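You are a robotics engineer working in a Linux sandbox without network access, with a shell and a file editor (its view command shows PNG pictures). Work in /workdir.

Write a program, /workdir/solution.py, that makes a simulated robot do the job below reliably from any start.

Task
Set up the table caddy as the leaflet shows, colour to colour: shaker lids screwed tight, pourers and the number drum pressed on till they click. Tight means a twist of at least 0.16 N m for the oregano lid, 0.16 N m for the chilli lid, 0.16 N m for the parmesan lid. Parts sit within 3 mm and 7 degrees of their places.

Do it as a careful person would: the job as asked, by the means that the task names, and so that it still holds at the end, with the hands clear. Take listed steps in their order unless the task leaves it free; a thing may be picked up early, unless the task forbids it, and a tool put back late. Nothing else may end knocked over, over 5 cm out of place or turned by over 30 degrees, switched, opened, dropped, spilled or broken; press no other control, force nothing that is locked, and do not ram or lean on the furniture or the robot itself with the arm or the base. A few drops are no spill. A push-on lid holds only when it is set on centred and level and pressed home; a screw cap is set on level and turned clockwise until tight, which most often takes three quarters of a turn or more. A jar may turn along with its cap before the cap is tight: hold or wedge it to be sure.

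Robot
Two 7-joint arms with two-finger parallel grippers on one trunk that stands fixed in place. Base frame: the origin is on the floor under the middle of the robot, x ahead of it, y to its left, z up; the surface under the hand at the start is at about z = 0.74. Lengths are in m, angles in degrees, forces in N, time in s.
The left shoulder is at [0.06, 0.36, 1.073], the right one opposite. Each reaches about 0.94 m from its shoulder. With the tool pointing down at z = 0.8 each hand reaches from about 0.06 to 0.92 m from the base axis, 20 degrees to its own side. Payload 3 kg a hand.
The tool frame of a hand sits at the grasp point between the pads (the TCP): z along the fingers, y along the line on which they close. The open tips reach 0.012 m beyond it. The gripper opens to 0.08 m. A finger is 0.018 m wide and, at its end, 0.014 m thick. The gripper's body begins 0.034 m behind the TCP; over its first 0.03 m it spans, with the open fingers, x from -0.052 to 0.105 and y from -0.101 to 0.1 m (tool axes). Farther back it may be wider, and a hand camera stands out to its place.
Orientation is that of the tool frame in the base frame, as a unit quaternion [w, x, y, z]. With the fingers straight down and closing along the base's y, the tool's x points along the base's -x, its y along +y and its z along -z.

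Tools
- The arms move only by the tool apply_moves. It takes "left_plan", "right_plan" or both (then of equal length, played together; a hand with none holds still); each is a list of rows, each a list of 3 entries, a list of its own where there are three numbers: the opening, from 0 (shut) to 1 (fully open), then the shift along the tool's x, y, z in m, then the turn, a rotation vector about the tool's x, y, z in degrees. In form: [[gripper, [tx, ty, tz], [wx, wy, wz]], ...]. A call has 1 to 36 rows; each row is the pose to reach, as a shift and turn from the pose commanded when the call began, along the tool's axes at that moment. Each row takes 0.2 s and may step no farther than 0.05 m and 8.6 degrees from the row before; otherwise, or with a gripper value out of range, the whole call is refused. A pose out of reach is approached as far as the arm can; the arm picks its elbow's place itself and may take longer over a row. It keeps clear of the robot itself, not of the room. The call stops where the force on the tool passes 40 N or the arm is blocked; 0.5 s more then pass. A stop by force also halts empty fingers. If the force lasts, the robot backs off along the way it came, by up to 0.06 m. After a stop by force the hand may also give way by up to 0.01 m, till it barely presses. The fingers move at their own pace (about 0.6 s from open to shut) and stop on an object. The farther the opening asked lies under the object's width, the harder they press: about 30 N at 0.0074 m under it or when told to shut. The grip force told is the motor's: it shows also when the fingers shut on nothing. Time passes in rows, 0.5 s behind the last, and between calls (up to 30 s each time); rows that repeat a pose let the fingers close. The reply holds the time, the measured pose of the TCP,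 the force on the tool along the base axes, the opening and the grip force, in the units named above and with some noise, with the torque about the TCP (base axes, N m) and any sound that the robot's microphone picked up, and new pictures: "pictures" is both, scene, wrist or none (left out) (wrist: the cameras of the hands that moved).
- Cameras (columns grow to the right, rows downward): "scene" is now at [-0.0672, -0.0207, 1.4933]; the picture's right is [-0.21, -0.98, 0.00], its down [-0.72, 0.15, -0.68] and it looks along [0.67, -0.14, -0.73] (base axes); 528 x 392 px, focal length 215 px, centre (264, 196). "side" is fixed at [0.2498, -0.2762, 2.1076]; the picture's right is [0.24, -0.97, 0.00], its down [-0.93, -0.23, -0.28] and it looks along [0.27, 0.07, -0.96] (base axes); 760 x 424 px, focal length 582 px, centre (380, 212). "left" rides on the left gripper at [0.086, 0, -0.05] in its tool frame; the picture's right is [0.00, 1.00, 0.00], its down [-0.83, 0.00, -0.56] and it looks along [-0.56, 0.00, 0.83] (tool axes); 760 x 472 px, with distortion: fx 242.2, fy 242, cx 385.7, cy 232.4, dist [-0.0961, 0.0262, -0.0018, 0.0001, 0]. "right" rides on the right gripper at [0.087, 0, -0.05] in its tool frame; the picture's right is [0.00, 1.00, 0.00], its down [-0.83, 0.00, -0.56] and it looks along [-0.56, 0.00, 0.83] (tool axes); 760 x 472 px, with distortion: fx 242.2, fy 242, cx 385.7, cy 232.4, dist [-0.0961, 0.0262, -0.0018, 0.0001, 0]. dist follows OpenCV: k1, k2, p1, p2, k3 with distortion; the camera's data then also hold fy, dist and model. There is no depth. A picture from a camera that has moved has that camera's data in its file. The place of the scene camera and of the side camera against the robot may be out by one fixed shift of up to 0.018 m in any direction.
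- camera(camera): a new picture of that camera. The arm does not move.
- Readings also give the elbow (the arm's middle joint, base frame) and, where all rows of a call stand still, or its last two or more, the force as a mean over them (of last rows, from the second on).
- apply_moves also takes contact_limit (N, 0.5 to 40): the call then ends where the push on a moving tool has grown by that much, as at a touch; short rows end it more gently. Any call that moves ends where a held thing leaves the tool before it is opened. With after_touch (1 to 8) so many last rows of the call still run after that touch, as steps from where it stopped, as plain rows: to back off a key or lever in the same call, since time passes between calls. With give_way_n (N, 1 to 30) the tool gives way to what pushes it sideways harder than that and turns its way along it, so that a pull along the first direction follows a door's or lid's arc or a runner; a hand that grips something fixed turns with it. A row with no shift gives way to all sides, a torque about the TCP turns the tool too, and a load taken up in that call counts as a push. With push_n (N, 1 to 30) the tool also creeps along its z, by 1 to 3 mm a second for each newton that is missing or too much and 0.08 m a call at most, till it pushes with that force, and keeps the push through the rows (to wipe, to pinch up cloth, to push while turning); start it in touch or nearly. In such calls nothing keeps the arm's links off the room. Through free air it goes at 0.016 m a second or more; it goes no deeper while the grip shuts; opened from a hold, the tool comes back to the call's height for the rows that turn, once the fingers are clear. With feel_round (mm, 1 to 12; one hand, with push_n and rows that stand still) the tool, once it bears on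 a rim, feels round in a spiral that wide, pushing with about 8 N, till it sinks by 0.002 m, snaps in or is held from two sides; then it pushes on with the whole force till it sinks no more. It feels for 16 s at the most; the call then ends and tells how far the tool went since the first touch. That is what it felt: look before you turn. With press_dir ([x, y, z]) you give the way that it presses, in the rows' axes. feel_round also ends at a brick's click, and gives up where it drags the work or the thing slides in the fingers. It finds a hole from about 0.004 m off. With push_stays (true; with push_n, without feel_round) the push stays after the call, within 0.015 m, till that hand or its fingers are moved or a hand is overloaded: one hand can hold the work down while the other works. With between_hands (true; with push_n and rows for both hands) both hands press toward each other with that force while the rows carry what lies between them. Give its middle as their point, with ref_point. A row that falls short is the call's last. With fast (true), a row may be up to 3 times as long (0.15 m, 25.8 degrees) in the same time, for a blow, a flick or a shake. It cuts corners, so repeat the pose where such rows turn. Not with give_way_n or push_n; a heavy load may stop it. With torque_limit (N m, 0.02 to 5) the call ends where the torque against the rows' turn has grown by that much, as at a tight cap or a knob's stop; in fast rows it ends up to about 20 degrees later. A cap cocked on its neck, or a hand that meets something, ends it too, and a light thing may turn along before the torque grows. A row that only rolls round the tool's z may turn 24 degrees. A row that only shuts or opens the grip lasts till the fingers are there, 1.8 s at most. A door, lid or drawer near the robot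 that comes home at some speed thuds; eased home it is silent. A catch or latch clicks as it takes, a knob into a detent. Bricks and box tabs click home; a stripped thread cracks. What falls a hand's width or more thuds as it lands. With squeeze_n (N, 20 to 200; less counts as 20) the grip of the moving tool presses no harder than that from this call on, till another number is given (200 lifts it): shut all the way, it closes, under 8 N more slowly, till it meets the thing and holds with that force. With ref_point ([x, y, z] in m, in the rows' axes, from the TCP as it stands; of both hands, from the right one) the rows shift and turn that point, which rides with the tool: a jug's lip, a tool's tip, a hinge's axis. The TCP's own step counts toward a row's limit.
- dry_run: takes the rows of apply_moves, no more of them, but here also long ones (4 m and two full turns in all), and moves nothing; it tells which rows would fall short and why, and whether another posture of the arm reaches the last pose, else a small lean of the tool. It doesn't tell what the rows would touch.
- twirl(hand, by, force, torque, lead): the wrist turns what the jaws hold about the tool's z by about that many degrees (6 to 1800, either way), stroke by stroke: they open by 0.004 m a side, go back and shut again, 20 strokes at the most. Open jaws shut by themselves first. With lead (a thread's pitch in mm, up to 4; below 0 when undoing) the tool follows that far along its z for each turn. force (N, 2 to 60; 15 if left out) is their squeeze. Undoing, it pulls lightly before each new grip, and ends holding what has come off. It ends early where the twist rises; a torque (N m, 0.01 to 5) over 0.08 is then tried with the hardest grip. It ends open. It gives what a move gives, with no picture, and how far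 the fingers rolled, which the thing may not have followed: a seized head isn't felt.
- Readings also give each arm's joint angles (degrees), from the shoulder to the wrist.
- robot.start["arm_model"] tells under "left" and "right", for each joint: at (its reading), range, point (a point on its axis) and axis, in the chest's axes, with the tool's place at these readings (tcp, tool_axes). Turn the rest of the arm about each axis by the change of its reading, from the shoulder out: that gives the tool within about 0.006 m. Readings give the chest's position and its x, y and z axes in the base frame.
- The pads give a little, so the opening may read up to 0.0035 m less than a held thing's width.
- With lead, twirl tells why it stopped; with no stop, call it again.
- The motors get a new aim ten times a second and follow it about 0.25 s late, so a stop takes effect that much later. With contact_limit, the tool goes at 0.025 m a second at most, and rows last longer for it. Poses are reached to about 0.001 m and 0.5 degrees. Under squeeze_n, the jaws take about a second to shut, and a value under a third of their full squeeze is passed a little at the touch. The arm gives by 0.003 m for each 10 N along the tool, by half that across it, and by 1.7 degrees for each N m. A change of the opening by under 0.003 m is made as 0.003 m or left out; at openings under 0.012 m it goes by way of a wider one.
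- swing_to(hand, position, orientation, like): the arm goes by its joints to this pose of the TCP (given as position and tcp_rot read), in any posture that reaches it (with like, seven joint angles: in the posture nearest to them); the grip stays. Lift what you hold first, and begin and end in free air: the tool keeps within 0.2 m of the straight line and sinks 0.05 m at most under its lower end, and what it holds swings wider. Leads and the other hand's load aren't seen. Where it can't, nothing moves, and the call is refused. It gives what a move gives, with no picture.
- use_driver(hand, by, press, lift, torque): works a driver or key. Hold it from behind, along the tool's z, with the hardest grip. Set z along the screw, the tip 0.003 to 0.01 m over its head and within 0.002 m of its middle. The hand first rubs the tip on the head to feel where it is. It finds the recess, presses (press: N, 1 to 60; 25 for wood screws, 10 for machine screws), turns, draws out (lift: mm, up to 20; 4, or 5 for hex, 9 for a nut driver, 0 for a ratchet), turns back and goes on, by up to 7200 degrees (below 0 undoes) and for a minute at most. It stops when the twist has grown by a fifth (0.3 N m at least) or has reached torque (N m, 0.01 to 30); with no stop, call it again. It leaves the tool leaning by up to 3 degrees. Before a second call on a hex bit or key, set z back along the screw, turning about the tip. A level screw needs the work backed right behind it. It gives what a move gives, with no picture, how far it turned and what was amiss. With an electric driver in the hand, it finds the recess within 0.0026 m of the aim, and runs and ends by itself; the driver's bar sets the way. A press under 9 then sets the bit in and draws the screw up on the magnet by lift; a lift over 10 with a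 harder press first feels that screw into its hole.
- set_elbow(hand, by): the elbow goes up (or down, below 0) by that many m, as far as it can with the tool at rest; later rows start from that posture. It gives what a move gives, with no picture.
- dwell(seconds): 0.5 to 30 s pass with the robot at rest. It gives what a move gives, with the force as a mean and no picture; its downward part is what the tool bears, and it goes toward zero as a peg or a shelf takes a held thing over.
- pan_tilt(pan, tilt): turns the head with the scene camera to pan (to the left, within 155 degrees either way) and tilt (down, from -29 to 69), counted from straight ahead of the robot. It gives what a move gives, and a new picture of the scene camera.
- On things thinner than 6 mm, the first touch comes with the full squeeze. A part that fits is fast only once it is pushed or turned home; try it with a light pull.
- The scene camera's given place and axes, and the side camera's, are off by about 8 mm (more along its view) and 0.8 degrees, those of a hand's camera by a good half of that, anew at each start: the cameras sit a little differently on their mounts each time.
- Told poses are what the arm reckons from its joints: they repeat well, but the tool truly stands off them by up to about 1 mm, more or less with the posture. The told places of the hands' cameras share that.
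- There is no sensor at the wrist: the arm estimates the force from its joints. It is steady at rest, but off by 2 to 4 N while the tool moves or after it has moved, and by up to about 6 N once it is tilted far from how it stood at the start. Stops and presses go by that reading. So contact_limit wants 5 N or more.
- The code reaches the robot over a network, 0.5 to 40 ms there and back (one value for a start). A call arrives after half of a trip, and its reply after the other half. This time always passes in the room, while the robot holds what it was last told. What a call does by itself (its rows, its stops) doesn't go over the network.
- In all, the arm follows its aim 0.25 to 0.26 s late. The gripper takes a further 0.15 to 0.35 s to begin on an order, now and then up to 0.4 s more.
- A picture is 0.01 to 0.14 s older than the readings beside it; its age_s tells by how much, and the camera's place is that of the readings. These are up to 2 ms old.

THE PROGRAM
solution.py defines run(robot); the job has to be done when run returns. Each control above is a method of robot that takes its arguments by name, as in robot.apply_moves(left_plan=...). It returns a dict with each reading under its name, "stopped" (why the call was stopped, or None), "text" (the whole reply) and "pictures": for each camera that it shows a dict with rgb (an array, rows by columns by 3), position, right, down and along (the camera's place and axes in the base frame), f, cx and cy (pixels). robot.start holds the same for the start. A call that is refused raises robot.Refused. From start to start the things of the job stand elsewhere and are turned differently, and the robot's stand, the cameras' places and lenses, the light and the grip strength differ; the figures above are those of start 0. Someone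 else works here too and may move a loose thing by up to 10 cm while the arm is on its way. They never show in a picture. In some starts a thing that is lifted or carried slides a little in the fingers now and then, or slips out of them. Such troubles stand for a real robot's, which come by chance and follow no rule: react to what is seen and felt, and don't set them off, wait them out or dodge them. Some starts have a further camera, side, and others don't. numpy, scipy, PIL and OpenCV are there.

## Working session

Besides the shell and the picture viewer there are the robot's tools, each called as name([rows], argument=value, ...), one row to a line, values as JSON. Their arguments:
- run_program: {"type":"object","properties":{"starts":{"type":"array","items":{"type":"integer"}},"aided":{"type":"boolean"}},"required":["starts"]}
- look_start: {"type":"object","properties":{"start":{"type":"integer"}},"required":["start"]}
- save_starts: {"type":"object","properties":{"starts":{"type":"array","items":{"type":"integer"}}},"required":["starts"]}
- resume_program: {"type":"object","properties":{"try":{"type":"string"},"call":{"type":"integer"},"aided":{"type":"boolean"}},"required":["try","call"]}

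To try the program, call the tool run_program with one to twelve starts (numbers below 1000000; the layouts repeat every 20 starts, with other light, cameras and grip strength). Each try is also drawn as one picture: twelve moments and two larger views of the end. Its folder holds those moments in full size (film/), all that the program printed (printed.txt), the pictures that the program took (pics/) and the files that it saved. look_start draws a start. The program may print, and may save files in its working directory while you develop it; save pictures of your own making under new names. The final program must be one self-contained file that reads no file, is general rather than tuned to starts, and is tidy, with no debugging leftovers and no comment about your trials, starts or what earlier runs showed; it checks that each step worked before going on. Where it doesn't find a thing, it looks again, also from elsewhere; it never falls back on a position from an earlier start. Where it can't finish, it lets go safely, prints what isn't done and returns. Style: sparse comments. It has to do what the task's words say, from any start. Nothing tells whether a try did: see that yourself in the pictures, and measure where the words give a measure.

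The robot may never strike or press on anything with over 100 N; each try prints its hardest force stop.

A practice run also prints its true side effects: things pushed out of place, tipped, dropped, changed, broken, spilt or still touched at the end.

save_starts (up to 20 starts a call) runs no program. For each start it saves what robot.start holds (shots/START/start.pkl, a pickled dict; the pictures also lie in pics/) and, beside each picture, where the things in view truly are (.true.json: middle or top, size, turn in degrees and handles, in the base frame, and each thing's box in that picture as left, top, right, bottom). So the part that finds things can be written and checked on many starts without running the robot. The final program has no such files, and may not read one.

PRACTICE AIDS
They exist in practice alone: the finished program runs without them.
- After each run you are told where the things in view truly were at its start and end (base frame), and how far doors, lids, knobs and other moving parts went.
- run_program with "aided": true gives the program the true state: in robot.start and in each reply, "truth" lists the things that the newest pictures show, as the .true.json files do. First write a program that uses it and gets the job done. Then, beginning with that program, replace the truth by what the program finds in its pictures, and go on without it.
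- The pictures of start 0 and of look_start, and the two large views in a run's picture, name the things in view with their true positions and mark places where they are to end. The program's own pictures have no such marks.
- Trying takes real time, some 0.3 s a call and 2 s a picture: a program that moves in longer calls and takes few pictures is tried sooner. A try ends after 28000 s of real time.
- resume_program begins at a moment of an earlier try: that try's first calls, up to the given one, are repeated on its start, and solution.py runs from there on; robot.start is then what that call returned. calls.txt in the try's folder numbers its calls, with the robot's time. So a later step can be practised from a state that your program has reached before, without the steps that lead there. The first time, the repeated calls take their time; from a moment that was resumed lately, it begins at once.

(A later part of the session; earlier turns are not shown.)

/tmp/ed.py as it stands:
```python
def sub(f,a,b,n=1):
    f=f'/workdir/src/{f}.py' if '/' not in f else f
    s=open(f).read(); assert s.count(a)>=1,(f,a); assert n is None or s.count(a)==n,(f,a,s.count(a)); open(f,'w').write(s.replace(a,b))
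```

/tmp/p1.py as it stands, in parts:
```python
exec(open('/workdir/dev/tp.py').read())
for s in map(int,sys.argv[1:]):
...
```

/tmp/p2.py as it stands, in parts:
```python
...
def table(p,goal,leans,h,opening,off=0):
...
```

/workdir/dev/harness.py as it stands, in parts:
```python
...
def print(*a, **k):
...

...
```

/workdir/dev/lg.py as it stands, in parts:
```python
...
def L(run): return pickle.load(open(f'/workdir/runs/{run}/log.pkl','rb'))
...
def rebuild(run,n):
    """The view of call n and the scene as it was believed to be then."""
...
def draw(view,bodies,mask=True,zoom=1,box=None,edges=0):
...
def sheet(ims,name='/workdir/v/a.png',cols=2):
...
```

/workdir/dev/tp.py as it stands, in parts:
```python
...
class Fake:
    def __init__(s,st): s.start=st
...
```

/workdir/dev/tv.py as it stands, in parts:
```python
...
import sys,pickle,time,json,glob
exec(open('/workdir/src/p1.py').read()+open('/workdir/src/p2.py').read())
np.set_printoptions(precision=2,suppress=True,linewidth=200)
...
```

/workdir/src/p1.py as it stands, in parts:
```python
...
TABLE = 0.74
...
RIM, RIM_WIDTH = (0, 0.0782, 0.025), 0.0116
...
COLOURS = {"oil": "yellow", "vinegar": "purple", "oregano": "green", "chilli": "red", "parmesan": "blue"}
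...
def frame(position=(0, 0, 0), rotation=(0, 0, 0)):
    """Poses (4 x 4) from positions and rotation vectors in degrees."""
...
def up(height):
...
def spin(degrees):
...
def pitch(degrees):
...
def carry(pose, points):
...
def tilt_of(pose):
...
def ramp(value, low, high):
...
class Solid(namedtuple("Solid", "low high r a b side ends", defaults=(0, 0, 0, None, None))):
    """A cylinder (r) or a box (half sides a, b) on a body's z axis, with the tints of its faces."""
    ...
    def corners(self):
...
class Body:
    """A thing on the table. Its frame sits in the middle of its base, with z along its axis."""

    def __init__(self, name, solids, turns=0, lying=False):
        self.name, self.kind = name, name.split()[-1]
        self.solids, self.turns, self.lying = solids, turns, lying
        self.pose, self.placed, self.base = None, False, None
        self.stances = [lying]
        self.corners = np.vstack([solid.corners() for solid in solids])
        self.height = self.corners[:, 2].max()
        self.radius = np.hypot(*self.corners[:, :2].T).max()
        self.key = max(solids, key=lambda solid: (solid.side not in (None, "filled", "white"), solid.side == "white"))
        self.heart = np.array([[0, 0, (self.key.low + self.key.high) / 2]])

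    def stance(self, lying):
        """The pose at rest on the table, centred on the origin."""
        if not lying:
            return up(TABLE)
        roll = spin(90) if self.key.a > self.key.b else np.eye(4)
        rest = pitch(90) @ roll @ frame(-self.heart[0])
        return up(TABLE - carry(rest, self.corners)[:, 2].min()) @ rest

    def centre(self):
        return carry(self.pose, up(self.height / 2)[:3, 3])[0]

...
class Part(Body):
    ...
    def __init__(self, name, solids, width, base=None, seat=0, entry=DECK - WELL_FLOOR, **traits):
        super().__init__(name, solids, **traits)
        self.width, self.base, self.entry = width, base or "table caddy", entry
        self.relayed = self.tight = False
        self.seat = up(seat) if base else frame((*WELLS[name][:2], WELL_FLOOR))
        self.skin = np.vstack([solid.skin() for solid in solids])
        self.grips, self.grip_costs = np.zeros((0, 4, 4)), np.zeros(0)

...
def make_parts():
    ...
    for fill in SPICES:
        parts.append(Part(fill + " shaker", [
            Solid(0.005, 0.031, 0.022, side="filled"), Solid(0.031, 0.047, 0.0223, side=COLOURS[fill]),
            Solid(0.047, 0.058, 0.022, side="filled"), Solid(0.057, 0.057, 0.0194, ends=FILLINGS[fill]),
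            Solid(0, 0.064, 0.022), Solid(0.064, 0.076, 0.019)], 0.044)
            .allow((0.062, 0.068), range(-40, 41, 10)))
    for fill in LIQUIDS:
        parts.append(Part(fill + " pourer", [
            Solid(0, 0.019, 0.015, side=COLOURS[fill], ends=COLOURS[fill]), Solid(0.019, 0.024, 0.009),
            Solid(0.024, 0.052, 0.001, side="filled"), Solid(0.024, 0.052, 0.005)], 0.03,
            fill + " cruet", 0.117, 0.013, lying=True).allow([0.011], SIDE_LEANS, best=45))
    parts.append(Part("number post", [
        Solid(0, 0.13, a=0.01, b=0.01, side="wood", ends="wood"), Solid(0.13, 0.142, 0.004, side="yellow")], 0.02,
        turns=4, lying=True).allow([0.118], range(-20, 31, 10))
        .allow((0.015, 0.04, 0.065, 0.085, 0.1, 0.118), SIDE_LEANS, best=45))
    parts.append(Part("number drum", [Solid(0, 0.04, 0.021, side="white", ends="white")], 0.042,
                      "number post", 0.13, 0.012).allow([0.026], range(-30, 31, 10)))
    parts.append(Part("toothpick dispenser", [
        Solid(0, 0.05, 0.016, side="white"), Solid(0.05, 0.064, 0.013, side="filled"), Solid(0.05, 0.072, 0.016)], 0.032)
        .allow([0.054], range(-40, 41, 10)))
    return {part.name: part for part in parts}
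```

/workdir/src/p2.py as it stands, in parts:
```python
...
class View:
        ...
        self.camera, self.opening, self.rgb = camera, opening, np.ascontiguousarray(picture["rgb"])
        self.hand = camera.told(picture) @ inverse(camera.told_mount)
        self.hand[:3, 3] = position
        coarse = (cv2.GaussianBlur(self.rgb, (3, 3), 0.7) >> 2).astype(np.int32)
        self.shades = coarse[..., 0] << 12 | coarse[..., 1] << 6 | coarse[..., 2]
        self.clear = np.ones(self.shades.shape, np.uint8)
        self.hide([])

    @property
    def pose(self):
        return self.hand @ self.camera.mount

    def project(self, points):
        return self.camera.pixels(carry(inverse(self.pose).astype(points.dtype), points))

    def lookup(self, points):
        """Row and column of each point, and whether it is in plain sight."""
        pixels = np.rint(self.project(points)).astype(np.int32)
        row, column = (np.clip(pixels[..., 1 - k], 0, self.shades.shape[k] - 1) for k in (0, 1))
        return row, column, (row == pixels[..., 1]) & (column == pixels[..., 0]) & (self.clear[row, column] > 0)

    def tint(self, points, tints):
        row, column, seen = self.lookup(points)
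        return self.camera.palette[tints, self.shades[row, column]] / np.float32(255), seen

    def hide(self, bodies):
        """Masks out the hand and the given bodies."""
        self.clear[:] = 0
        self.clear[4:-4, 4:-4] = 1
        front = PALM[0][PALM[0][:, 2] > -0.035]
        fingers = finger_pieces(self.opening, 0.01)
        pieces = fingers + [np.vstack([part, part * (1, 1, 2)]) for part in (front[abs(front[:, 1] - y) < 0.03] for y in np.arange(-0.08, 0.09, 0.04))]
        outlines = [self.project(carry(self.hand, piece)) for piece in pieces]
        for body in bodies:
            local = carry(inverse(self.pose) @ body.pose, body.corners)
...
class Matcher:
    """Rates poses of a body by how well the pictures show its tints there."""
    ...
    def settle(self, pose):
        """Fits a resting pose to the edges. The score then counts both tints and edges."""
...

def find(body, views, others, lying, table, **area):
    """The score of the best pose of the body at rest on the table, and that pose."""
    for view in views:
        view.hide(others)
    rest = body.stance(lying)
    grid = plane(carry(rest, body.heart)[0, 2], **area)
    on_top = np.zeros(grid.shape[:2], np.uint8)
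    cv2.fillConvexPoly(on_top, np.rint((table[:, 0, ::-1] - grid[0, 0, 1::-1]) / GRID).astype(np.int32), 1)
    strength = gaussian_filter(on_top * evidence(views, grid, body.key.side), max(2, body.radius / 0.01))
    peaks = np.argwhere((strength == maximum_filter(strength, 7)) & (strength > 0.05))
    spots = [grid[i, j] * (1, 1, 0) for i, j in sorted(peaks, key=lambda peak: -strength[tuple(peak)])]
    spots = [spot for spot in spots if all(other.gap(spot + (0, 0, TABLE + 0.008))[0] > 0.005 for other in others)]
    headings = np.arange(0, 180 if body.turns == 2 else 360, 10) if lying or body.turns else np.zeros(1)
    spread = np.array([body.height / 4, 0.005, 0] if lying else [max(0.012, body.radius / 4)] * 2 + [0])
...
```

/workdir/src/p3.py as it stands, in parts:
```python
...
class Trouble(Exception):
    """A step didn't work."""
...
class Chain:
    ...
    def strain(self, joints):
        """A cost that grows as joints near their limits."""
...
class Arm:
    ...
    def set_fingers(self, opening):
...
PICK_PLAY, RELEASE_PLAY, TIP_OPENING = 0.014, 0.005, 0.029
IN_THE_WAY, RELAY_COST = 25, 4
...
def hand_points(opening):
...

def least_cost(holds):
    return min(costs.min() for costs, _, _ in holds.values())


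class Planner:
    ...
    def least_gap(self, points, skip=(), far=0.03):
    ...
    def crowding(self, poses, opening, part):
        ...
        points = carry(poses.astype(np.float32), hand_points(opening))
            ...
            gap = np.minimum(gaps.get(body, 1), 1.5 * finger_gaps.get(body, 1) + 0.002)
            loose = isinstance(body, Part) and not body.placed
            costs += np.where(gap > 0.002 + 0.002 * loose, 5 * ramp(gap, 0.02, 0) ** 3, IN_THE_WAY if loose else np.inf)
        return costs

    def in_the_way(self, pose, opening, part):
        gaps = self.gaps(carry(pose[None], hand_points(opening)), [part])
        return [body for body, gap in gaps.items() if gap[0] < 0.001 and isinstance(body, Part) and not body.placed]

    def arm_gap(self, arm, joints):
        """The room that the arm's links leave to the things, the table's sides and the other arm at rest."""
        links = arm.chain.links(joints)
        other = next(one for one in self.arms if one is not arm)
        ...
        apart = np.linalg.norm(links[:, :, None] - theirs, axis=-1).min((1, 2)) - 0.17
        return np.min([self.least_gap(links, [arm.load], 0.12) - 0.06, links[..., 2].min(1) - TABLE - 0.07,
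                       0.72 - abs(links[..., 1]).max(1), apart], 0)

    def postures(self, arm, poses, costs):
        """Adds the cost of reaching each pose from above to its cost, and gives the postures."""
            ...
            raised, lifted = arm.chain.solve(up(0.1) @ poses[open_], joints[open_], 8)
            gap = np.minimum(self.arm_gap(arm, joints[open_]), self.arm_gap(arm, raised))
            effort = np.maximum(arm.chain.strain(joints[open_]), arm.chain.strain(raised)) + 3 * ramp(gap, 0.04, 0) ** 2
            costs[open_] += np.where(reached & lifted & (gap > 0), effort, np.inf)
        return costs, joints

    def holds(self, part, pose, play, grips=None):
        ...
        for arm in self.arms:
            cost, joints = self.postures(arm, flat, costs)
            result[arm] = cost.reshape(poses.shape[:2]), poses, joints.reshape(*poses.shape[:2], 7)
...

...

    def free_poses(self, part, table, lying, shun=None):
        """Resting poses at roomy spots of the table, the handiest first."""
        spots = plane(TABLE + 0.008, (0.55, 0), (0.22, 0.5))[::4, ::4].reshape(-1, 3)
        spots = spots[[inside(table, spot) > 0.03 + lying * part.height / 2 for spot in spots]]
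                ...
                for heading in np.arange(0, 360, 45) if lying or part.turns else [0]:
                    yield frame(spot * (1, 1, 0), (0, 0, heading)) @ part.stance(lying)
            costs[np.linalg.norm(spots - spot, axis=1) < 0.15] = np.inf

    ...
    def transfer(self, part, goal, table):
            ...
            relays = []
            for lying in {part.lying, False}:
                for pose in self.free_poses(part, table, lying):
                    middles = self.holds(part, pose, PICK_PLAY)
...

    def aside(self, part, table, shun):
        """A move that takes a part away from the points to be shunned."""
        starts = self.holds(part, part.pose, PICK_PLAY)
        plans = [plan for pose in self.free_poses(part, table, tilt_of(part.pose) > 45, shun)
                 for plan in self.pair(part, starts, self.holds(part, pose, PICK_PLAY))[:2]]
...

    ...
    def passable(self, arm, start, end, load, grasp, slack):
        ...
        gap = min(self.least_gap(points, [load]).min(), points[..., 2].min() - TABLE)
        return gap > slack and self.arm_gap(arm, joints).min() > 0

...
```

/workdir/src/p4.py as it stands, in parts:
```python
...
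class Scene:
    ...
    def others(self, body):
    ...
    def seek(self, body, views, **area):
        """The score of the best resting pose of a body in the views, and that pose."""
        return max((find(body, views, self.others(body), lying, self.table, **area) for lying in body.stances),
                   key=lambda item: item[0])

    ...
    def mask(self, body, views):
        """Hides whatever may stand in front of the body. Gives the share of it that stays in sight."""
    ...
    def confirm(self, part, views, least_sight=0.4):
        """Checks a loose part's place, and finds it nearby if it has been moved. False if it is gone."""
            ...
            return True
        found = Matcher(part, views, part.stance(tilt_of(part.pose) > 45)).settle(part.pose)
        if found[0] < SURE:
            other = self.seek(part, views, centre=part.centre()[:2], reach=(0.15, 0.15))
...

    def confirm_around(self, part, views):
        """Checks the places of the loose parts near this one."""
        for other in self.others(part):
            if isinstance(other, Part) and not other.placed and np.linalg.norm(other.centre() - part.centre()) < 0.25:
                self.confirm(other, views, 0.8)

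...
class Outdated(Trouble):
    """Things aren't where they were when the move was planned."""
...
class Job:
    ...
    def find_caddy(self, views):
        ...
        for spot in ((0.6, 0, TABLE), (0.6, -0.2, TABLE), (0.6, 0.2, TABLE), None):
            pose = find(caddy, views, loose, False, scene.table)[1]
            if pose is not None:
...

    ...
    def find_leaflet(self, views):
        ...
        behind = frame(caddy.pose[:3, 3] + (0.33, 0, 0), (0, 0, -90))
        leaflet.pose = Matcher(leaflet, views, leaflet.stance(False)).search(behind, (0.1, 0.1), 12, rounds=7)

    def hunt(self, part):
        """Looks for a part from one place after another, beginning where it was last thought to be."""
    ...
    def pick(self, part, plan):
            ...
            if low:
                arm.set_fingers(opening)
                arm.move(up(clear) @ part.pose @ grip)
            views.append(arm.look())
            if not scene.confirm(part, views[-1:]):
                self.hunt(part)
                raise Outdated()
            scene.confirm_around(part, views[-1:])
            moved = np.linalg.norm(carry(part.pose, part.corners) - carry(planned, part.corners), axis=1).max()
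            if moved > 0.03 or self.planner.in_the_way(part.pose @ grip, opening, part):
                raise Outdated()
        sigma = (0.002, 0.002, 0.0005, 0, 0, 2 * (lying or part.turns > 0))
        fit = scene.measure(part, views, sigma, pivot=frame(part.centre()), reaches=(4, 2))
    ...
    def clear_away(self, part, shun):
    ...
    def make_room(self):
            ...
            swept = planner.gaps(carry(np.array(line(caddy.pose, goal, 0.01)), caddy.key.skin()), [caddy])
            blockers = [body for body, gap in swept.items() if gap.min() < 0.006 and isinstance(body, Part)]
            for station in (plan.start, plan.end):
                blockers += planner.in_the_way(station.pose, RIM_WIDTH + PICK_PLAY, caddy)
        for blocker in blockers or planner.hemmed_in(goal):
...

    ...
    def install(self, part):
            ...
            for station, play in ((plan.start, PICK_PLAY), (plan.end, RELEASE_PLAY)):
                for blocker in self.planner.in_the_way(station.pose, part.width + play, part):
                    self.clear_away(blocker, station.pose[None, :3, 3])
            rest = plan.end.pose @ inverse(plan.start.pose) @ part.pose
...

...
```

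View /workdir/v/a.png

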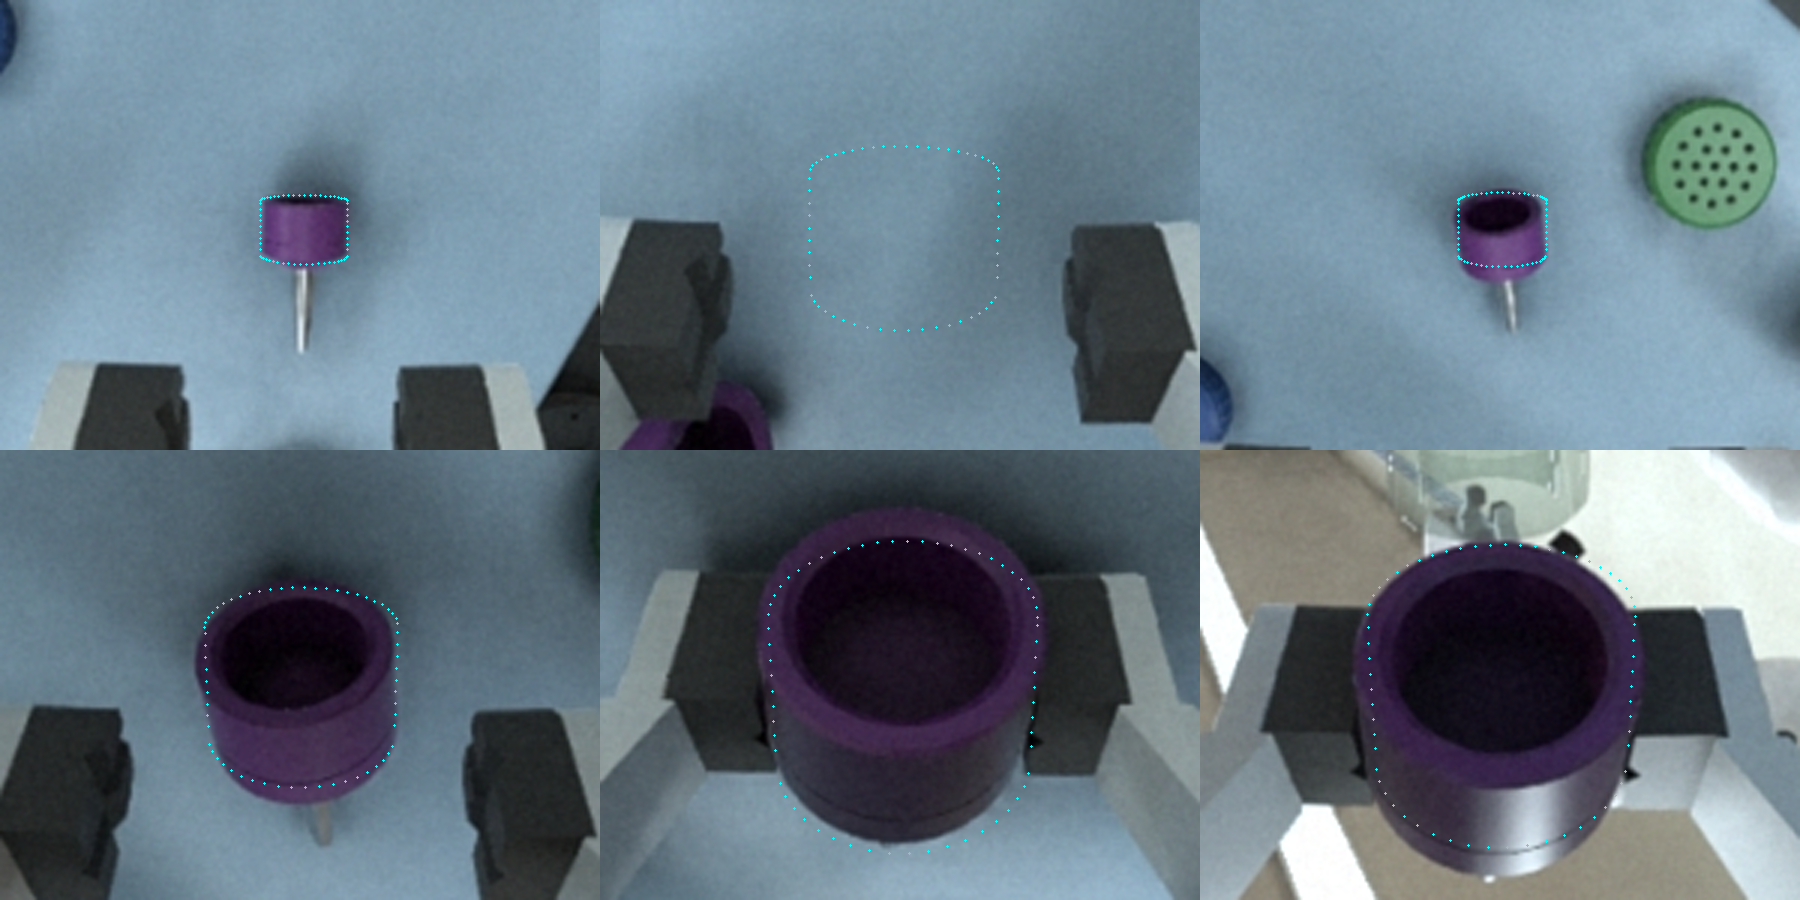

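```bash
cd /workdir; grep -n "post" runs/020_start25/dev.txt | cut -c1-200 | head -12; cat > /tmp/a1.py <<'E'
exec(open('/workdir/dev/lg.py').read())
run='020_start25'
ks=[k['n'] for k in L(run)['looks'] if k['phase']=='pick number post'][:4]; print(ks)
ims=[]
for n in ks:
    v,sc,k=rebuild(run,n)
    p=sc.parts['number post']; sc.mask(p,[v])
    ims.append(draw(v,[p],True,1))
sheet(ims,cols=2)
E
python3 /tmp/a1.py
```

```text
63:[115 152s] ===== number post
64:[115 152s]  pick number post right cost 6.4 lean 25>-65 head 98>-180
65:[118 161s]    confirm number post True 0.71/0.71 moved 1 [ 1.  -0.5  0. ] tilt 90.0/90
66:[121 164s]    confirm number post False 0.24/0.35 moved 0 [ 1.  -0.5  0. ] tilt 90.0/90
67:[121 164s] HUNT number post
69:[124 167s] ===== number post
70:[124 167s]  pick number post right cost 6.2 lean 25>-65 head 99>-180
71:[126 169s]    confirm number post True 0.71/0.71 moved 2 [ 1.  -0.4  0. ] tilt 90.0/90
72:[129 172s]    confirm number post False 0.23/0.33 moved 0 [ 1.  -0.4  0. ] tilt 90.0/90
73:[129 172s] HUNT number post
75:[132 175s] ===== number post
76:[132 175s]  pick number post right cost 6.2 lean 25>-65 head 98>-180
[118, 121, 126, 129]
```

View /workdir/v/a.png

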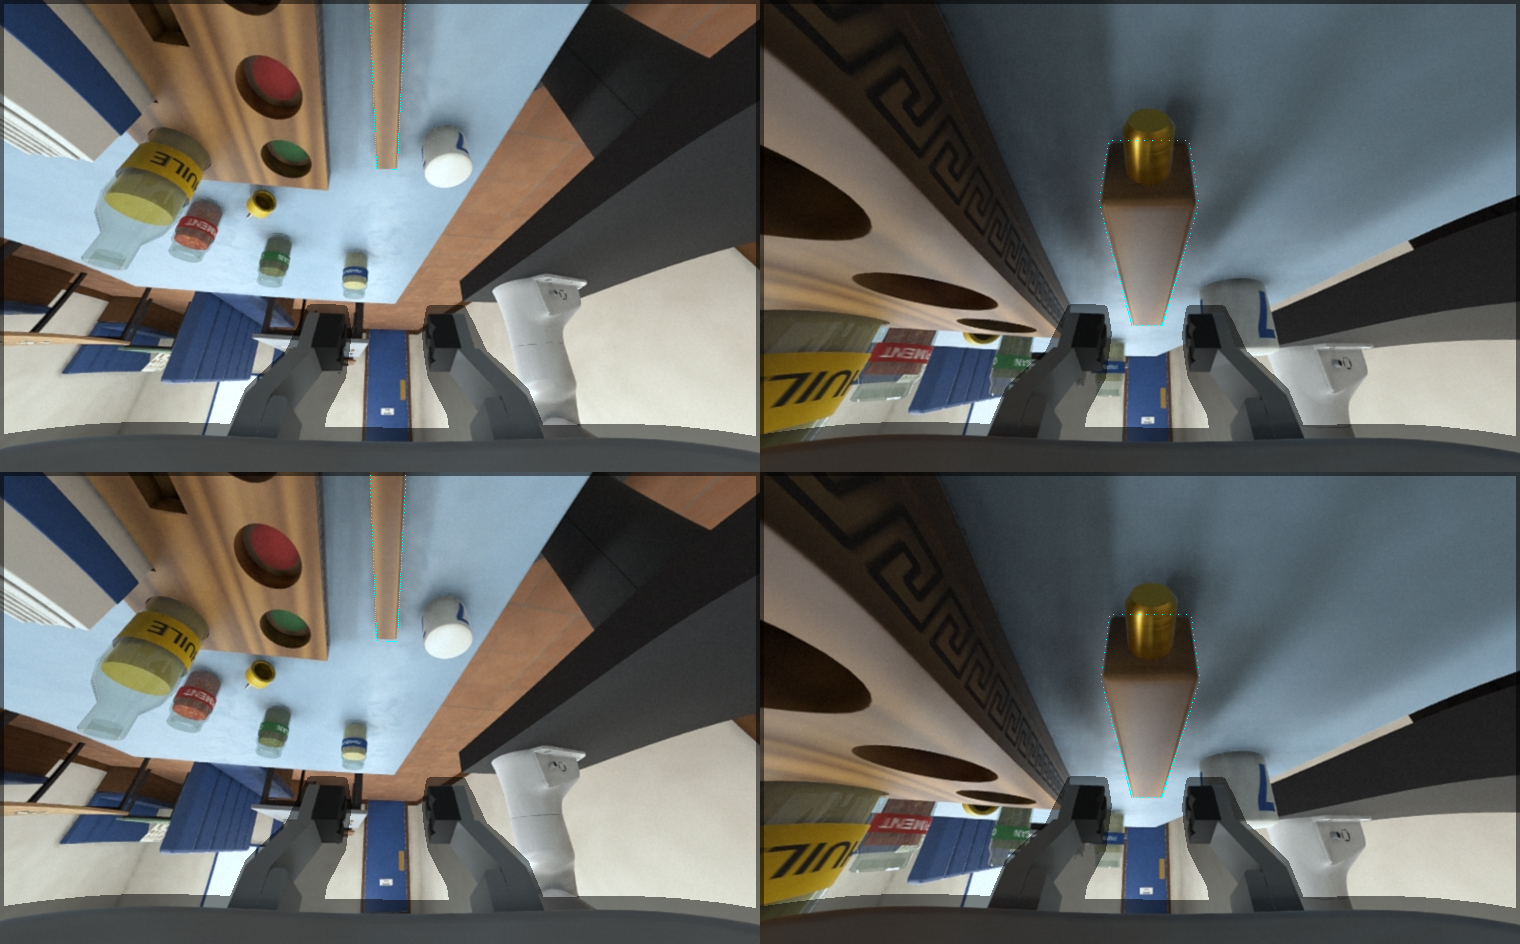

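```bash
cd /workdir; cp -r src src_bak_020; cat > /tmp/e1.py <<'E'
exec(open('/tmp/ed.py').read())
# stances
sub('p1','''    def __init__(self, name, solids, turns=0, lying=False):
        self.name, self.kind = name, name.split()[-1]
        self.solids, self.turns, self.lying = solids, turns, lying
        self.pose, self.placed, self.base = None, False, None
        self.stances = [lying]
''','''    def __init__(self, name, solids, turns=0, tilts=(0,)):
        self.name, self.kind = name, name.split()[-1]
        self.solids, self.turns, self.tilts = solids, turns, tilts
        self.pose, self.placed, self.base = None, False, None
''')
sub('p1','''    """A thing on the table. Its frame sits in the middle of its base, with z along its axis."""
''','''    """A thing on the table. Its frame sits in the middle of its base, with z along its axis.

    turns: how many turns about that axis look alike (0: all). tilts: the tilts of the axis that it can rest at.
    """
''')
sub('p1','''    def stance(self, lying):
        """The pose at rest on the table, centred on the origin."""
        if not lying:
            return up(TABLE)
        roll = spin(90) if self.key.a > self.key.b else np.eye(4)
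        rest = pitch(90) @ roll @ frame(-self.heart[0])
        return up(TABLE - carry(rest, self.corners)[:, 2].min()) @ rest
''','''    @property
    def loose(self):
        return self.base is not None and not self.placed

    def stance(self, tilt):
        """The pose at rest on the table, centred on the origin, with the axis tilted toward x."""
        rest = pitch(tilt) @ spin(90 * (tilt > 0 and self.key.a > self.key.b)) @ frame(-self.heart[0])
        return up(TABLE - carry(rest, self.corners)[:, 2].min()) @ rest

    def tipped(self, tilt):
        """The pose that it would rest in at another tilt, on the same spot."""
        heading = np.degrees(np.arctan2(self.pose[1, 2], self.pose[0, 2]))
        return frame(carry(self.pose, self.heart)[0] * (1, 1, 0), (0, 0, heading)) @ self.stance(tilt)

    def travel_from(self, pose):
        """How far it has gone from a pose, whatever its turn about its own axis."""
        ends = up(np.array([0, self.height]))[:, :3, 3] if not self.turns else self.corners
        return np.linalg.norm(carry(self.pose, ends) - carry(pose, ends), axis=1).max()
''')
sub('p1','''            Solid(0, 0.019, 0.015, side=COLOURS[fill], ends=COLOURS[fill]), Solid(0.019, 0.024, 0.009),
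            Solid(0.024, 0.052, 0.001, side="filled"), Solid(0.024, 0.052, 0.005)], 0.03,
            fill + " cruet", 0.117, 0.013, lying=True)''','''            Solid(0, 0.019, 0.015, side=COLOURS[fill], ends=COLOURS[fill]),
            Solid(0.024, 0.052, 0.001, side="filled"), Solid(0.019, 0.052, 0.0023)], 0.03,
            fill + " cruet", 0.117, 0.013, tilts=(90, 111))''')
sub('p1','turns=4, lying=True)','turns=4, tilts=(90,))')
sub('p1','self.relayed = self.tight = False','self.relayed = self.tight = self.faint = False')
sub('p2','''def find(body, views, others, lying, table, **area):''','''def find(body, views, others, tilt, table, **area):''')
sub('p2','''    rest = body.stance(lying)
''','''    rest, lying = body.stance(tilt), tilt % 180 > 0
''')
sub('p3','''            loose = isinstance(body, Part) and not body.placed
            costs += np.where(gap > 0.002 + 0.002 * loose, 5 * ramp(gap, 0.02, 0) ** 3, IN_THE_WAY if loose else np.inf)
        return costs

    def in_the_way(self, pose, opening, part):
        gaps = self.gaps(carry(pose[None], hand_points(opening)), [part])
        return [body for body, gap in gaps.items() if gap[0] < 0.001 and isinstance(body, Part) and not body.placed]

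    def arm_gap(self, arm, joints):
        """The room that the arm's links leave to the things, the table's sides and the other arm at rest."""
''','''            costs += np.where(gap > 0.002 + 0.002 * body.loose, 5 * ramp(gap, 0.02, 0) ** 3, blocked_by(body))
        return costs

    def in_the_way(self, arm, station, opening, part):
        """The loose parts that the hand or the arm would hit at a station."""
        hand = self.gaps(carry(station.pose[None], hand_points(opening)), [part])
        links = self.arm_gaps(arm, station.joints[None], part)
        return [body for body, gap in (*hand.items(), *links.items()) if body and body.loose and gap[0] < 0.001]

    def arm_gaps(self, arm, joints, part):
        """The room that the arm's links leave to each thing, and under None to the table and the other arm."""
''')
sub('p3','''        return np.min([self.least_gap(links, [arm.load], 0.12) - 0.06, links[..., 2].min(1) - TABLE - 0.07,
                       0.72 - abs(links[..., 1]).max(1), apart], 0)

    def postures(self, arm, poses, costs):''','''        gaps = {body: gap - 0.06 for body, gap in self.gaps(links, [part], 0.12).items()}
        gaps[None] = np.min([links[..., 2].min(1) - TABLE - 0.07, 0.72 - abs(links[..., 1]).max(1), apart], 0)
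        return gaps

    def postures(self, arm, poses, costs, part=None):''')
sub('p3','''            gap = np.minimum(self.arm_gap(arm, joints[open_]), self.arm_gap(arm, raised))
            effort = np.maximum(arm.chain.strain(joints[open_]), arm.chain.strain(raised)) + 3 * ramp(gap, 0.04, 0) ** 2
            costs[open_] += np.where(reached & lifted & (gap > 0), effort, np.inf)
''','''            both = np.vstack([joints[open_], raised])
            tight = np.max([np.where(gap > 0.001, 3 * ramp(gap, 0.04, 0) ** 2, blocked_by(body))
                            for body, gap in self.arm_gaps(arm, both, part).items()], 0)
            effort = arm.chain.strain(both).reshape(2, -1).max(0) + tight.reshape(2, -1).max(0)
            costs[open_] += np.where(reached & lifted, effort, np.inf)
''')
sub('p3','''def least_cost(holds):''','''def blocked_by(body):
    """The cost of a pose that this body is in the way of: only a loose part can be moved aside."""
    return IN_THE_WAY if body and body.loose else np.inf


def least_cost(holds):''')
sub('p3','cost, joints = self.postures(arm, flat, costs)','cost, joints = self.postures(arm, flat, costs, part)')
sub('p3','return gap > slack and self.arm_gap(arm, joints).min() > 0','return gap > slack and all(room.min() > 0 for room in self.arm_gaps(arm, joints, load).values())')
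sub('p3','''    def free_poses(self, part, table, lying, shun=None):
        """Resting poses at roomy spots of the table, the handiest first."""
''','''    def free_poses(self, part, table, tilt, shun=None):
        """Resting poses at roomy spots of the table, the handiest first."""
        lying = tilt % 180 > 0
''')
sub('p3','@ part.stance(lying)','@ part.stance(tilt)')
sub('p3','''            for lying in {part.lying, False}:
                for pose in self.free_poses(part, table, lying):''','''            for tilt in {0, round(tilt_of(part.pose))}:
                for pose in self.free_poses(part, table, tilt):''')
sub('p3','self.free_poses(part, table, tilt_of(part.pose) > 45, shun)','self.free_poses(part, table, round(tilt_of(part.pose)), shun)')
sub('p4','''        return max((find(body, views, self.others(body), lying, self.table, **area) for lying in body.stances),
                   key=lambda item: item[0])''','''        return max((find(body, views, self.others(body), tilt, self.table, **area) for tilt in body.tilts),
                   key=lambda item: item[0])''')
sub('p4','''        found = Matcher(part, views, part.stance(tilt_of(part.pose) > 45)).settle(part.pose)
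''','''        poses = [part.pose] + [part.tipped(tilt) for tilt in part.tilts if 1 < abs(tilt - tilt_of(part.pose)) < 45]
        found = max((Matcher(part, views, pose).settle(pose) for pose in poses), key=lambda item: item[0])
''')
sub('p4','if isinstance(other, Part) and not other.placed and np','if other.loose and np')
sub('p4','find(caddy, views, loose, False, scene.table)','find(caddy, views, loose, 0, scene.table)')
sub('p4','leaflet.stance(False)','leaflet.stance(0)')
sub('p4','''            if not scene.confirm(part, views[-1:]):
                self.hunt(part)
                raise Outdated()
            scene.confirm_around(part, views[-1:])
            moved = np.linalg.norm(carry(part.pose, part.corners) - carry(planned, part.corners), axis=1).max()
            if moved > 0.03 or self.planner.in_the_way(part.pose @ grip, opening, part):
                raise Outdated()
''','''            if not scene.confirm(part, views[-1:]) and not part.faint:
                self.hunt(part)
                part.faint = part.pose is not None and part.travel_from(planned) < 0.01
                raise Outdated()
            scene.confirm_around(part, views[-1:])
            if part.travel_from(planned) > 0.03 or abs(tilt_of(part.pose) - tilt_of(planned)) > 5:
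                raise Outdated()
            if self.planner.in_the_way(arm, plan.start._replace(pose=part.pose @ grip), opening, part):
                raise Outdated()
''')
sub('p4','''            arm.set_fingers(opening)
            raise Trouble("the fingers didn't close on it")''','''            arm.set_fingers(opening)
            part.faint = False
            raise Trouble("the fingers didn't close on it")''')
sub('p4','planner.in_the_way(station.pose, RIM_WIDTH + PICK_PLAY, caddy)','planner.in_the_way(plan.arm, station, RIM_WIDTH + PICK_PLAY, caddy)')
sub('p4','if gap.min() < 0.006 and isinstance(body, Part)]','if gap.min() < 0.006 and body.loose]')
sub('p4','''                for blocker in self.planner.in_the_way(station.pose, part.width + play, part):
                    self.clear_away(blocker, station.pose[None, :3, 3])''','''                for blocker in self.planner.in_the_way(plan.arm, station, part.width + play, part):
                    wrist = plan.arm.chain.links(station.joints[None])[0, -5:]
                    self.clear_away(blocker, np.vstack([station.pose[:3, 3], wrist]))''')
E
python3 /tmp/e1.py; grep -n "lying\|stances\|stance(" src/*.py dev/tp.py dev/tv.py | cut -c1-170; cat dev/tp.py
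```

```text
src/p1.py:114:        """Distances from the solid; with overhang, the room under it counts as taken."""
src/p1.py:193:    def stance(self, tilt):
src/p1.py:201:        return frame(carry(self.pose, self.heart)[0] * (1, 1, 0), (0, 0, heading)) @ self.stance(tilt)
src/p2.py:193:    rest, lying = body.stance(tilt), tilt % 180 > 0
src/p2.py:201:    headings = np.arange(0, 180 if body.turns == 2 else 360, 10) if lying or body.turns else np.zeros(1)
src/p2.py:202:    spread = np.array([body.height / 4, 0.005, 0] if lying else [max(0.012, body.radius / 4)] * 2 + [0])
src/p3.py:305:        lying = tilt % 180 > 0
src/p3.py:307:        spots = spots[[inside(table, spot) > 0.03 + lying * part.height / 2 for spot in spots]]
src/p3.py:308:        room = self.least_gap(spots[:, None], [part], 0.13) - (part.height * 0.6 if lying else part.radius)
src/p3.py:316:                for heading in np.arange(0, 360, 45) if lying or part.turns else [0]:
src/p3.py:317:                    yield frame(spot * (1, 1, 0), (0, 0, heading)) @ part.stance(tilt)
src/p4.py:249:        leaflet.pose = Matcher(leaflet, views, leaflet.stance(0)).search(behind, (0.1, 0.1), 12, rounds=7)
src/p4.py:271:        lying = tilt_of(planned) > 45
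src/p4.py:273:        clear = carry(planned, part.key.corners() if lying else part.corners)[:, 2].max() + 0.02 - plan.start.pose[2, 3]
src/p4.py:290:        sigma = (0.002, 0.002, 0.0005, 0, 0, 2 * (lying or part.turns > 0))
dev/tp.py:10:            for t in (d if isinstance(d,list) else d['things']): T[t['name']]=t
dev/tp.py:22:    for p in parts.values(): p.pose=tpose(T[p.name],p); p.pose[2,3]=p.stance(p.lying)[2,3]
import os; os.environ['OPENBLAS_NUM_THREADS']='1'
import sys,pickle,time,json,glob
exec(''.join(open(f'/workdir/src/p{i}.py').read() for i in (1,2,3)))
np.set_printoptions(precision=3,suppress=True,linewidth=200)
def truth(s):
    T={}
    for k in (s%20,s%20+20):
        for f in glob.glob(f'/workdir/shots/{k}/pics/*.true.json'):
            d=json.load(open(f))
            for t in (d if isinstance(d,list) else d['things']): T[t['name']]=t
    return T
def tpose(t,body):
    c=np.array(t['centre']); yaw=t['yaw']+(180 if body.kind=='post' else 0)
    R=spin(yaw)@pitch(90) if t['tilt']>80 else spin(yaw)
    return frame(c)@R@up(-body.height/2)
class Fake:
    def __init__(s,st): s.start=st
ORDER=["oil cruet","vinegar cruet","oil pourer","vinegar pourer","napkin bundle","number post","number drum","oregano shaker","chilli shaker","parmesan shaker","oregano lid","chilli lid","parmesan lid","toothpick dispenser"]
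def world(s):
    T=truth(s); st=pickle.load(open(f'/workdir/shots/{s}/start.pkl','rb')); arms=[Arm(Fake(st),h) for h in('left','right')]
    parts=make_parts(); c=Caddy(); c.pose=tpose(T[c.name],c); lf=Leaflet(); lf.pose,top=pickle.load(open('/workdir/dev/leaflets.pkl','rb'))[s%20]
    for p in parts.values(): p.pose=tpose(T[p.name],p); p.pose[2,3]=p.stance(p.lying)[2,3]
    for a in arms:
        a.pose=a.aim=frame((.3,a.sign*.48,1.12))@tool(0,0); a.joints=a.chain.solve(a.pose[None])[0][0]
    return arms,{**parts,c.name:c,lf.name:lf},top
def lean_of(p): return np.degrees(np.arctan2(-p[2,0],-p[2,2]))
def head_of(p): return np.degrees(np.arctan2(-p[0,1],p[1,1]))
```

```bash
cd /workdir; cat > /tmp/e1.py <<'E'
exec(open('/tmp/ed.py').read())
s=open('/workdir/src/p1.py').read(); a=s.index('    def travel_from'); b=s.index('    def centre(self)'); open('/workdir/src/p1.py','w').write(s[:a]+s[b:])
sub('p4','''                part.faint = part.pose is not None and part.travel_from(planned) < 0.01
''','''                part.faint = part.pose is not None and np.linalg.norm((part.pose - planned)[:3, 3]) < 0.01
''')
sub('p4','''            if part.travel_from(planned) > 0.03 or abs''','''            moved = np.linalg.norm(carry(part.pose, part.corners) - carry(planned, part.corners), axis=1).max()
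            if moved > 0.03 or abs''')
sub('p4','carry(planned, part.key.corners() if lying else part.corners)','carry(planned, part.corners)')
sub('/workdir/dev/tp.py','p.stance(p.lying)','p.stance(p.tilts[0])')
E
python3 /tmp/e1.py; cat > /tmp/a2.py <<'E'
exec(open('/workdir/dev/lg.py').read())
for run in sys.argv[1:]:
    out=[]
    for k in L(run)['looks']:
        if k['phase'].startswith('pick') and 'pourer' in k['phase'] and k['n']<420:
            v,sc,_=rebuild(run,k['n']); p=sc.parts[k['phase'][5:]]
            if tilt_of(p.pose)<45: continue
            sc.mask(p,[v]); t=k['truth'].get(p.name,{}).get('tilt')
            r=[Matcher(p,[v],q).settle(q)[0] for q in (p.tipped(90),p.tipped(111))]
            out.append(f"{k['n']}:{t} {r[0]:.2f}/{r[1]:.2f}")
    print(run,'  '.join(out))
E
python3 /tmp/a2.py $(ls runs | grep -E "^(020|017|015)")
```

```text
015_start0 78:90 0.77/0.67  81:90 0.79/0.59  99:90 0.76/0.63  102:90 0.69/0.48
015_start13 75:90 0.73/0.58  78:90 0.78/0.48  97:90 0.63/0.57  100:90 0.54/0.42
015_start17 73:90 0.76/0.72  76:90 0.79/0.53  98:90 0.70/0.57  101:90 0.65/0.53
015_start2 79:90 0.79/0.68  82:90 0.72/0.60  100:90 0.73/0.56  103:90 0.62/0.51
015_start4 72:90 0.80/0.50  75:90 0.72/0.51  105:90 0.71/0.56  108:90 0.67/0.56
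015_start9 73:90 0.76/0.60  76:90 0.77/0.59  94:90 0.76/0.63  97:90 0.62/0.44
017_start0 70:90 0.69/0.67  73:90 0.76/0.56  91:90 0.79/0.62  94:90 0.65/0.52
017_start11 103:90 0.74/0.62  106:90 0.74/0.57  125:90 0.75/0.65  128:90 0.75/0.55
017_start2 78:90 0.79/0.68  81:90 0.75/0.49  99:90 0.79/0.63  102:90 0.62/0.53
017_start4 89:90 0.73/0.54  92:90 0.76/0.53  110:90 0.80/0.66  113:90 0.74/0.58
017_start8 73:90 0.70/0.66  76:90 0.76/0.57  112:90 0.77/0.64  115:90 0.58/0.53
017_start9 79:90 0.77/0.62  82:90 0.77/0.58  100:90 0.77/0.65  103:90 0.51/0.37
020_start21 75:90 0.74/0.62  78:90 0.78/0.58  114:90 0.79/0.65  117:90 0.75/0.53
020_start23 80:90 0.78/0.63  83:90 0.73/0.55  100:90 0.79/0.66  103:90 0.63/0.44
020_start25 79:90 0.68/0.62  82:90 0.58/0.45
020_start26 71:90 0.79/0.60  74:90 0.75/0.55  91:90 0.84/0.67  94:90 0.70/0.48
020_start29 73:90 0.73/0.70  76:90 0.78/0.59  94:90 0.77/0.66  97:111 0.05/0.05  100:111 0.45/0.46  102:111 0.56/0.69  105:111 0.43/0.57  203:111 0.69/0.86  206:111 0.57/0.67  304:111 0.72/0.74  307:111 0.58/0.73  405:111 0.69/0.80  408:111 0.55/0.66
020_start36 126:90 0.75/0.63  129:90 0.72/0.53  147:90 0.72/0.66  150:90 0.70/0.61
```

```bash
cd /workdir; python3 dev/lg.py 020_start23 163 176 drum | cut -c1-260; python3 dev/lg.py 020_start36 498 506 lid| cut -c1-300; grep -n "left the tool" runs/*/dev.txt | cut -c1-260
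```

```text
163 camera left 
        number drum [0.664, 0.186, 0.76] yaw 140.0 tilt 0
164 apply_moves left 8 rows last 0.70 [0.004 0.    0.034] [-0. -0.  0.] {'contact_limit': 12} -> [0.663 0.186 0.766] lean 10 head -30 w 0.0559 F [0.6, -0.4, 0.1] q [ 14.  39.   2. 115.   3.  16. -18.] 
        number drum [0.664, 0.186, 0.76] yaw 140.0 tilt 0
165 apply_moves left 1 rows last 0.00 [0. 0. 0.] [-0. -0.  0.] {} -> [0.663 0.186 0.766] lean 10 head -30 w 0.0405 F [0.5, -0.4, 0.3] q [ 14.  39.   2. 115.   3.  16. -18.] 
        number drum [0.663, 0.186, 0.76] yaw 140.0 tilt 0
166 apply_moves left 2 rows last 0.00 [0. 0. 0.] [-0. -0.  0.] {} -> [0.663 0.186 0.766] lean 10 head -30 w 0.0405 F [0.6, -0.3, 0.1] q [ 14.  39.   2. 115.   3.  16. -18.] 
        number drum [0.663, 0.186, 0.76] yaw 140.0 tilt 0
167 camera left 
        number drum [0.663, 0.186, 0.76] yaw 140.0 tilt 0
168 apply_moves left 4 rows last 0.00 [-0.03   0.    -0.168] [-0. -0.  0.] {} -> [0.664 0.186 0.919] lean 10 head -30 w 0.0 F [-0.5, 0.0, -0.1] q [ 13.  21.   3. 117.   3.  32. -17.] stopped in row 4 (left hand): the held t
        number drum [0.642, 0.199, 0.76] yaw 136.0 tilt 0
169 apply_moves left 1 rows last 0.70 [-0. -0.  0.] [ 0. -0.  0.] {} -> [0.664 0.186 0.919] lean 10 head -30 w 0.0563 F [-0.5, -0.1, -0.2] q [ 13.  21.   3. 117.   3.  32. -17.] 
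        number drum [0.642, 0.199, 0.76] yaw 136.0 tilt 0
170 apply_moves left 1 rows last 0.70 [-0.001 -0.    -0.004] [-0. -0.  0.] {} -> [0.664 0.186 0.923] lean 10 head -30 w 0.0563 F [-0.1, -0.7, -0.8] q [ 13.  20.   3. 117.   3.  33. -17.] 
        number drum [0.642, 0.199, 0.76] yaw 136.0 tilt 0
171 swing_to left  -> [0.584 0.221 0.968] lean 0 head -30 w 0.0563 F [1.0, -0.3, 0.3] q [ 13.   6.   2. 127.  -0.  47. -15.] 
        number drum [0.642, 0.199, 0.76] yaw 136.0 tilt 0
172 camera left 
        number drum [0.642, 0.199, 0.76] yaw 136.0 tilt 0
173 swing_to left  -> [0.605 0.051 0.98 ] lean 0 head -30 w 0.0563 F [0.1, 0.0, -1.0] q [ 28.  19.   1. 107.  -0.  54.  -0.] 
        number drum [0.642, 0.199, 0.76] yaw 136.0 tilt 0
174 camera left 
        number drum [0.642, 0.199, 0.76] yaw 136.0 tilt 0
175 swing_to left  -> [0.64  0.199 0.923] lean 10 head -10 w 0.0563 F [0.8, -0.5, -0.1] q [ 16.  17.  -0. 123.  -2.  30.   7.] 
        number drum [0.642, 0.199, 0.76] yaw 136.0 tilt 0
176 camera left 
        number drum [0.642, 0.199, 0.76] yaw 136.0 tilt 0
498 apply_moves right 12 rows last 0.36 [-0.  0.  0.] [12.   0.  32.9] {'push_n': 30} -> [ 0.734 -0.039  0.843] lean 20 head 125 w 0.0296 F [-8.7, 0.9, 31.7] q [   6.   58.   24.   68.   -1.   62. -104.] 
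        oregano lid [0.49, -0.28, 0.748] yaw 175.0 tilt 0
        chilli lid [0.705, -0.1, 0.821] yaw 127.0 tilt 0
        parmesan lid [0.737, -0.041, 0.821] yaw 118.0 tilt 1
499 apply_moves right 4 rows last 0.36 [-0.006 -0.003 -0.014] [ 0.2  0.2 -0.1] {} -> [ 0.734 -0.039  0.844] lean 20 head 125 w 0.0296 F [-1.9, -1.0, 6.4] q [   6.   58.   24.   68.   -1.   62. -104.] 
        oregano lid [0.49, -0.28, 0.748] yaw 175.0 tilt 0
        chilli lid [0.705, -0.1, 0.821] yaw 127.0 tilt 0
        parmesan lid [0.737, -0.041, 0.821] yaw 119.0 tilt 1
500 apply_moves right 2 rows last 0.36 [-0.005 -0.    -0.014] [-0. -0. -0.] {} -> [ 0.734 -0.038  0.855] lean 20 head 125 w 0.0292 F [0.4, 0.4, 1.3] q [   6.   57.   24.   68.   -1.   63. -104.] 
        oregano lid [0.49, -0.28, 0.748] yaw 175.0 tilt 0
        chilli lid [0.705, -0.1, 0.821] yaw 127.0 tilt 0
        parmesan lid [0.736, -0.041, 0.821] yaw 119.0 tilt 0
501 apply_moves right 5 rows last 0.36 [0.003 0.003 0.004] [-12.   -0.2 -32.9] {'fast': True} -> [ 0.732 -0.042  0.851] lean 20 head 160 w 0.0292 F [0.5, -0.2, 1.7] q [  10.   68.   26.   45.  -10.   84. -134.] 
        oregano lid [0.49, -0.28, 0.748] yaw 175.0 tilt 0
        chilli lid [0.705, -0.1, 0.821] yaw 127.0 tilt 0
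        parmesan lid [0.736, -0.041, 0.821] yaw 119.0 tilt 0
502 apply_moves right 12 rows last 0.36 [-0.  0.  0.] [12.   0.  32.9] {'push_n': 30} -> [ 0.736 -0.042  0.843] lean 20 head 125 w 0.03 F [-1.7, -2.8, 30.3] q [   5.   58.   24.   68.   -2.   62. -104.] 
        oregano lid [0.49, -0.28, 0.748] yaw 175.0 tilt 0
        chilli lid [0.705, -0.1, 0.821] yaw 127.0 tilt 0
        parmesan lid [0.735, -0.041, 0.82] yaw 104.0 tilt 0
503 apply_moves right 4 rows last 0.36 [-0.003 -0.003 -0.015] [ 0.2  0.4 -0.3] {} -> [ 0.736 -0.042  0.843] lean 19 head 125 w 0.0285 F [-0.1, 1.1, 1.1] q [   6.   58.   24.   68.   -2.   62. -104.] stopped in row 4 (right hand): the held 
        oregano lid [0.49, -0.28, 0.748] yaw 175.0 tilt 0
        chilli lid [0.705, -0.1, 0.821] yaw 127.0 tilt 0
        parmesan lid [0.735, -0.041, 0.821] yaw 105.0 tilt 0
504 apply_moves right 2 rows last 0.36 [-0.005  0.    -0.013] [-0.  0. -0.] {} -> [ 0.737 -0.042  0.857] lean 19 head 125 w 0.0285 F [0.9, -0.3, 1.0] q [   5.   57.   25.   68.   -2.   63. -104.] 
        oregano lid [0.49, -0.28, 0.748] yaw 175.0 tilt 0
        chilli lid [0.705, -0.1, 0.821] yaw 127.0 tilt 0
        parmesan lid [0.735, -0.041, 0.821] yaw 105.0 tilt 0
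505 apply_moves right 5 rows last 0.36 [-0.     0.003  0.007] [-11.7  -0.7 -32.8] {'fast': True} -> [ 0.733 -0.042  0.851] lean 20 head 160 w 0.0285 F [-0.4, -0.8, 1.3] q [  10.   68.   26.   45.  -11.   84. -134.] 
        oregano lid [0.49, -0.28, 0.748] yaw 175.0 tilt 0
        chilli lid [0.705, -0.1, 0.821] yaw 127.0 tilt 0
        parmesan lid [0.735, -0.041, 0.821] yaw 105.0 tilt 0
506 apply_moves right 12 rows last 0.36 [-0.  0.  0.] [12.   0.  32.9] {'push_n': 30} -> [ 0.738 -0.044  0.843] lean 19 head 125 w 0.0292 F [1.0, -5.5, 30.5] q [   5.   58.   25.   67.   -3.   62. -104.] 
        oregano lid [0.49, -0.28, 0.748] yaw 175.0 tilt 0
        chilli lid [0.705, -0.1, 0.821] yaw 127.0 tilt 0
        parmesan lid [0.735, -0.041, 0.82] yaw 96.0 tilt 0
runs/020_start23/dev.txt:84:[168 231s]    > apply_moves stopped in row 4 (left hand): the held thing left the tool; the commanded pose is now the measured one
runs/020_start23/dev.txt:85:[168 231s] PRINT number drum: the left arm was held up: stopped in row 4 (left hand): the held thing left the tool; the commanded pose is now the measured one
runs/020_start36/dev.txt:268:[503 692s]    > apply_moves stopped in row 4 (right hand): the held thing left the tool; the commanded pose is now the measured one
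```

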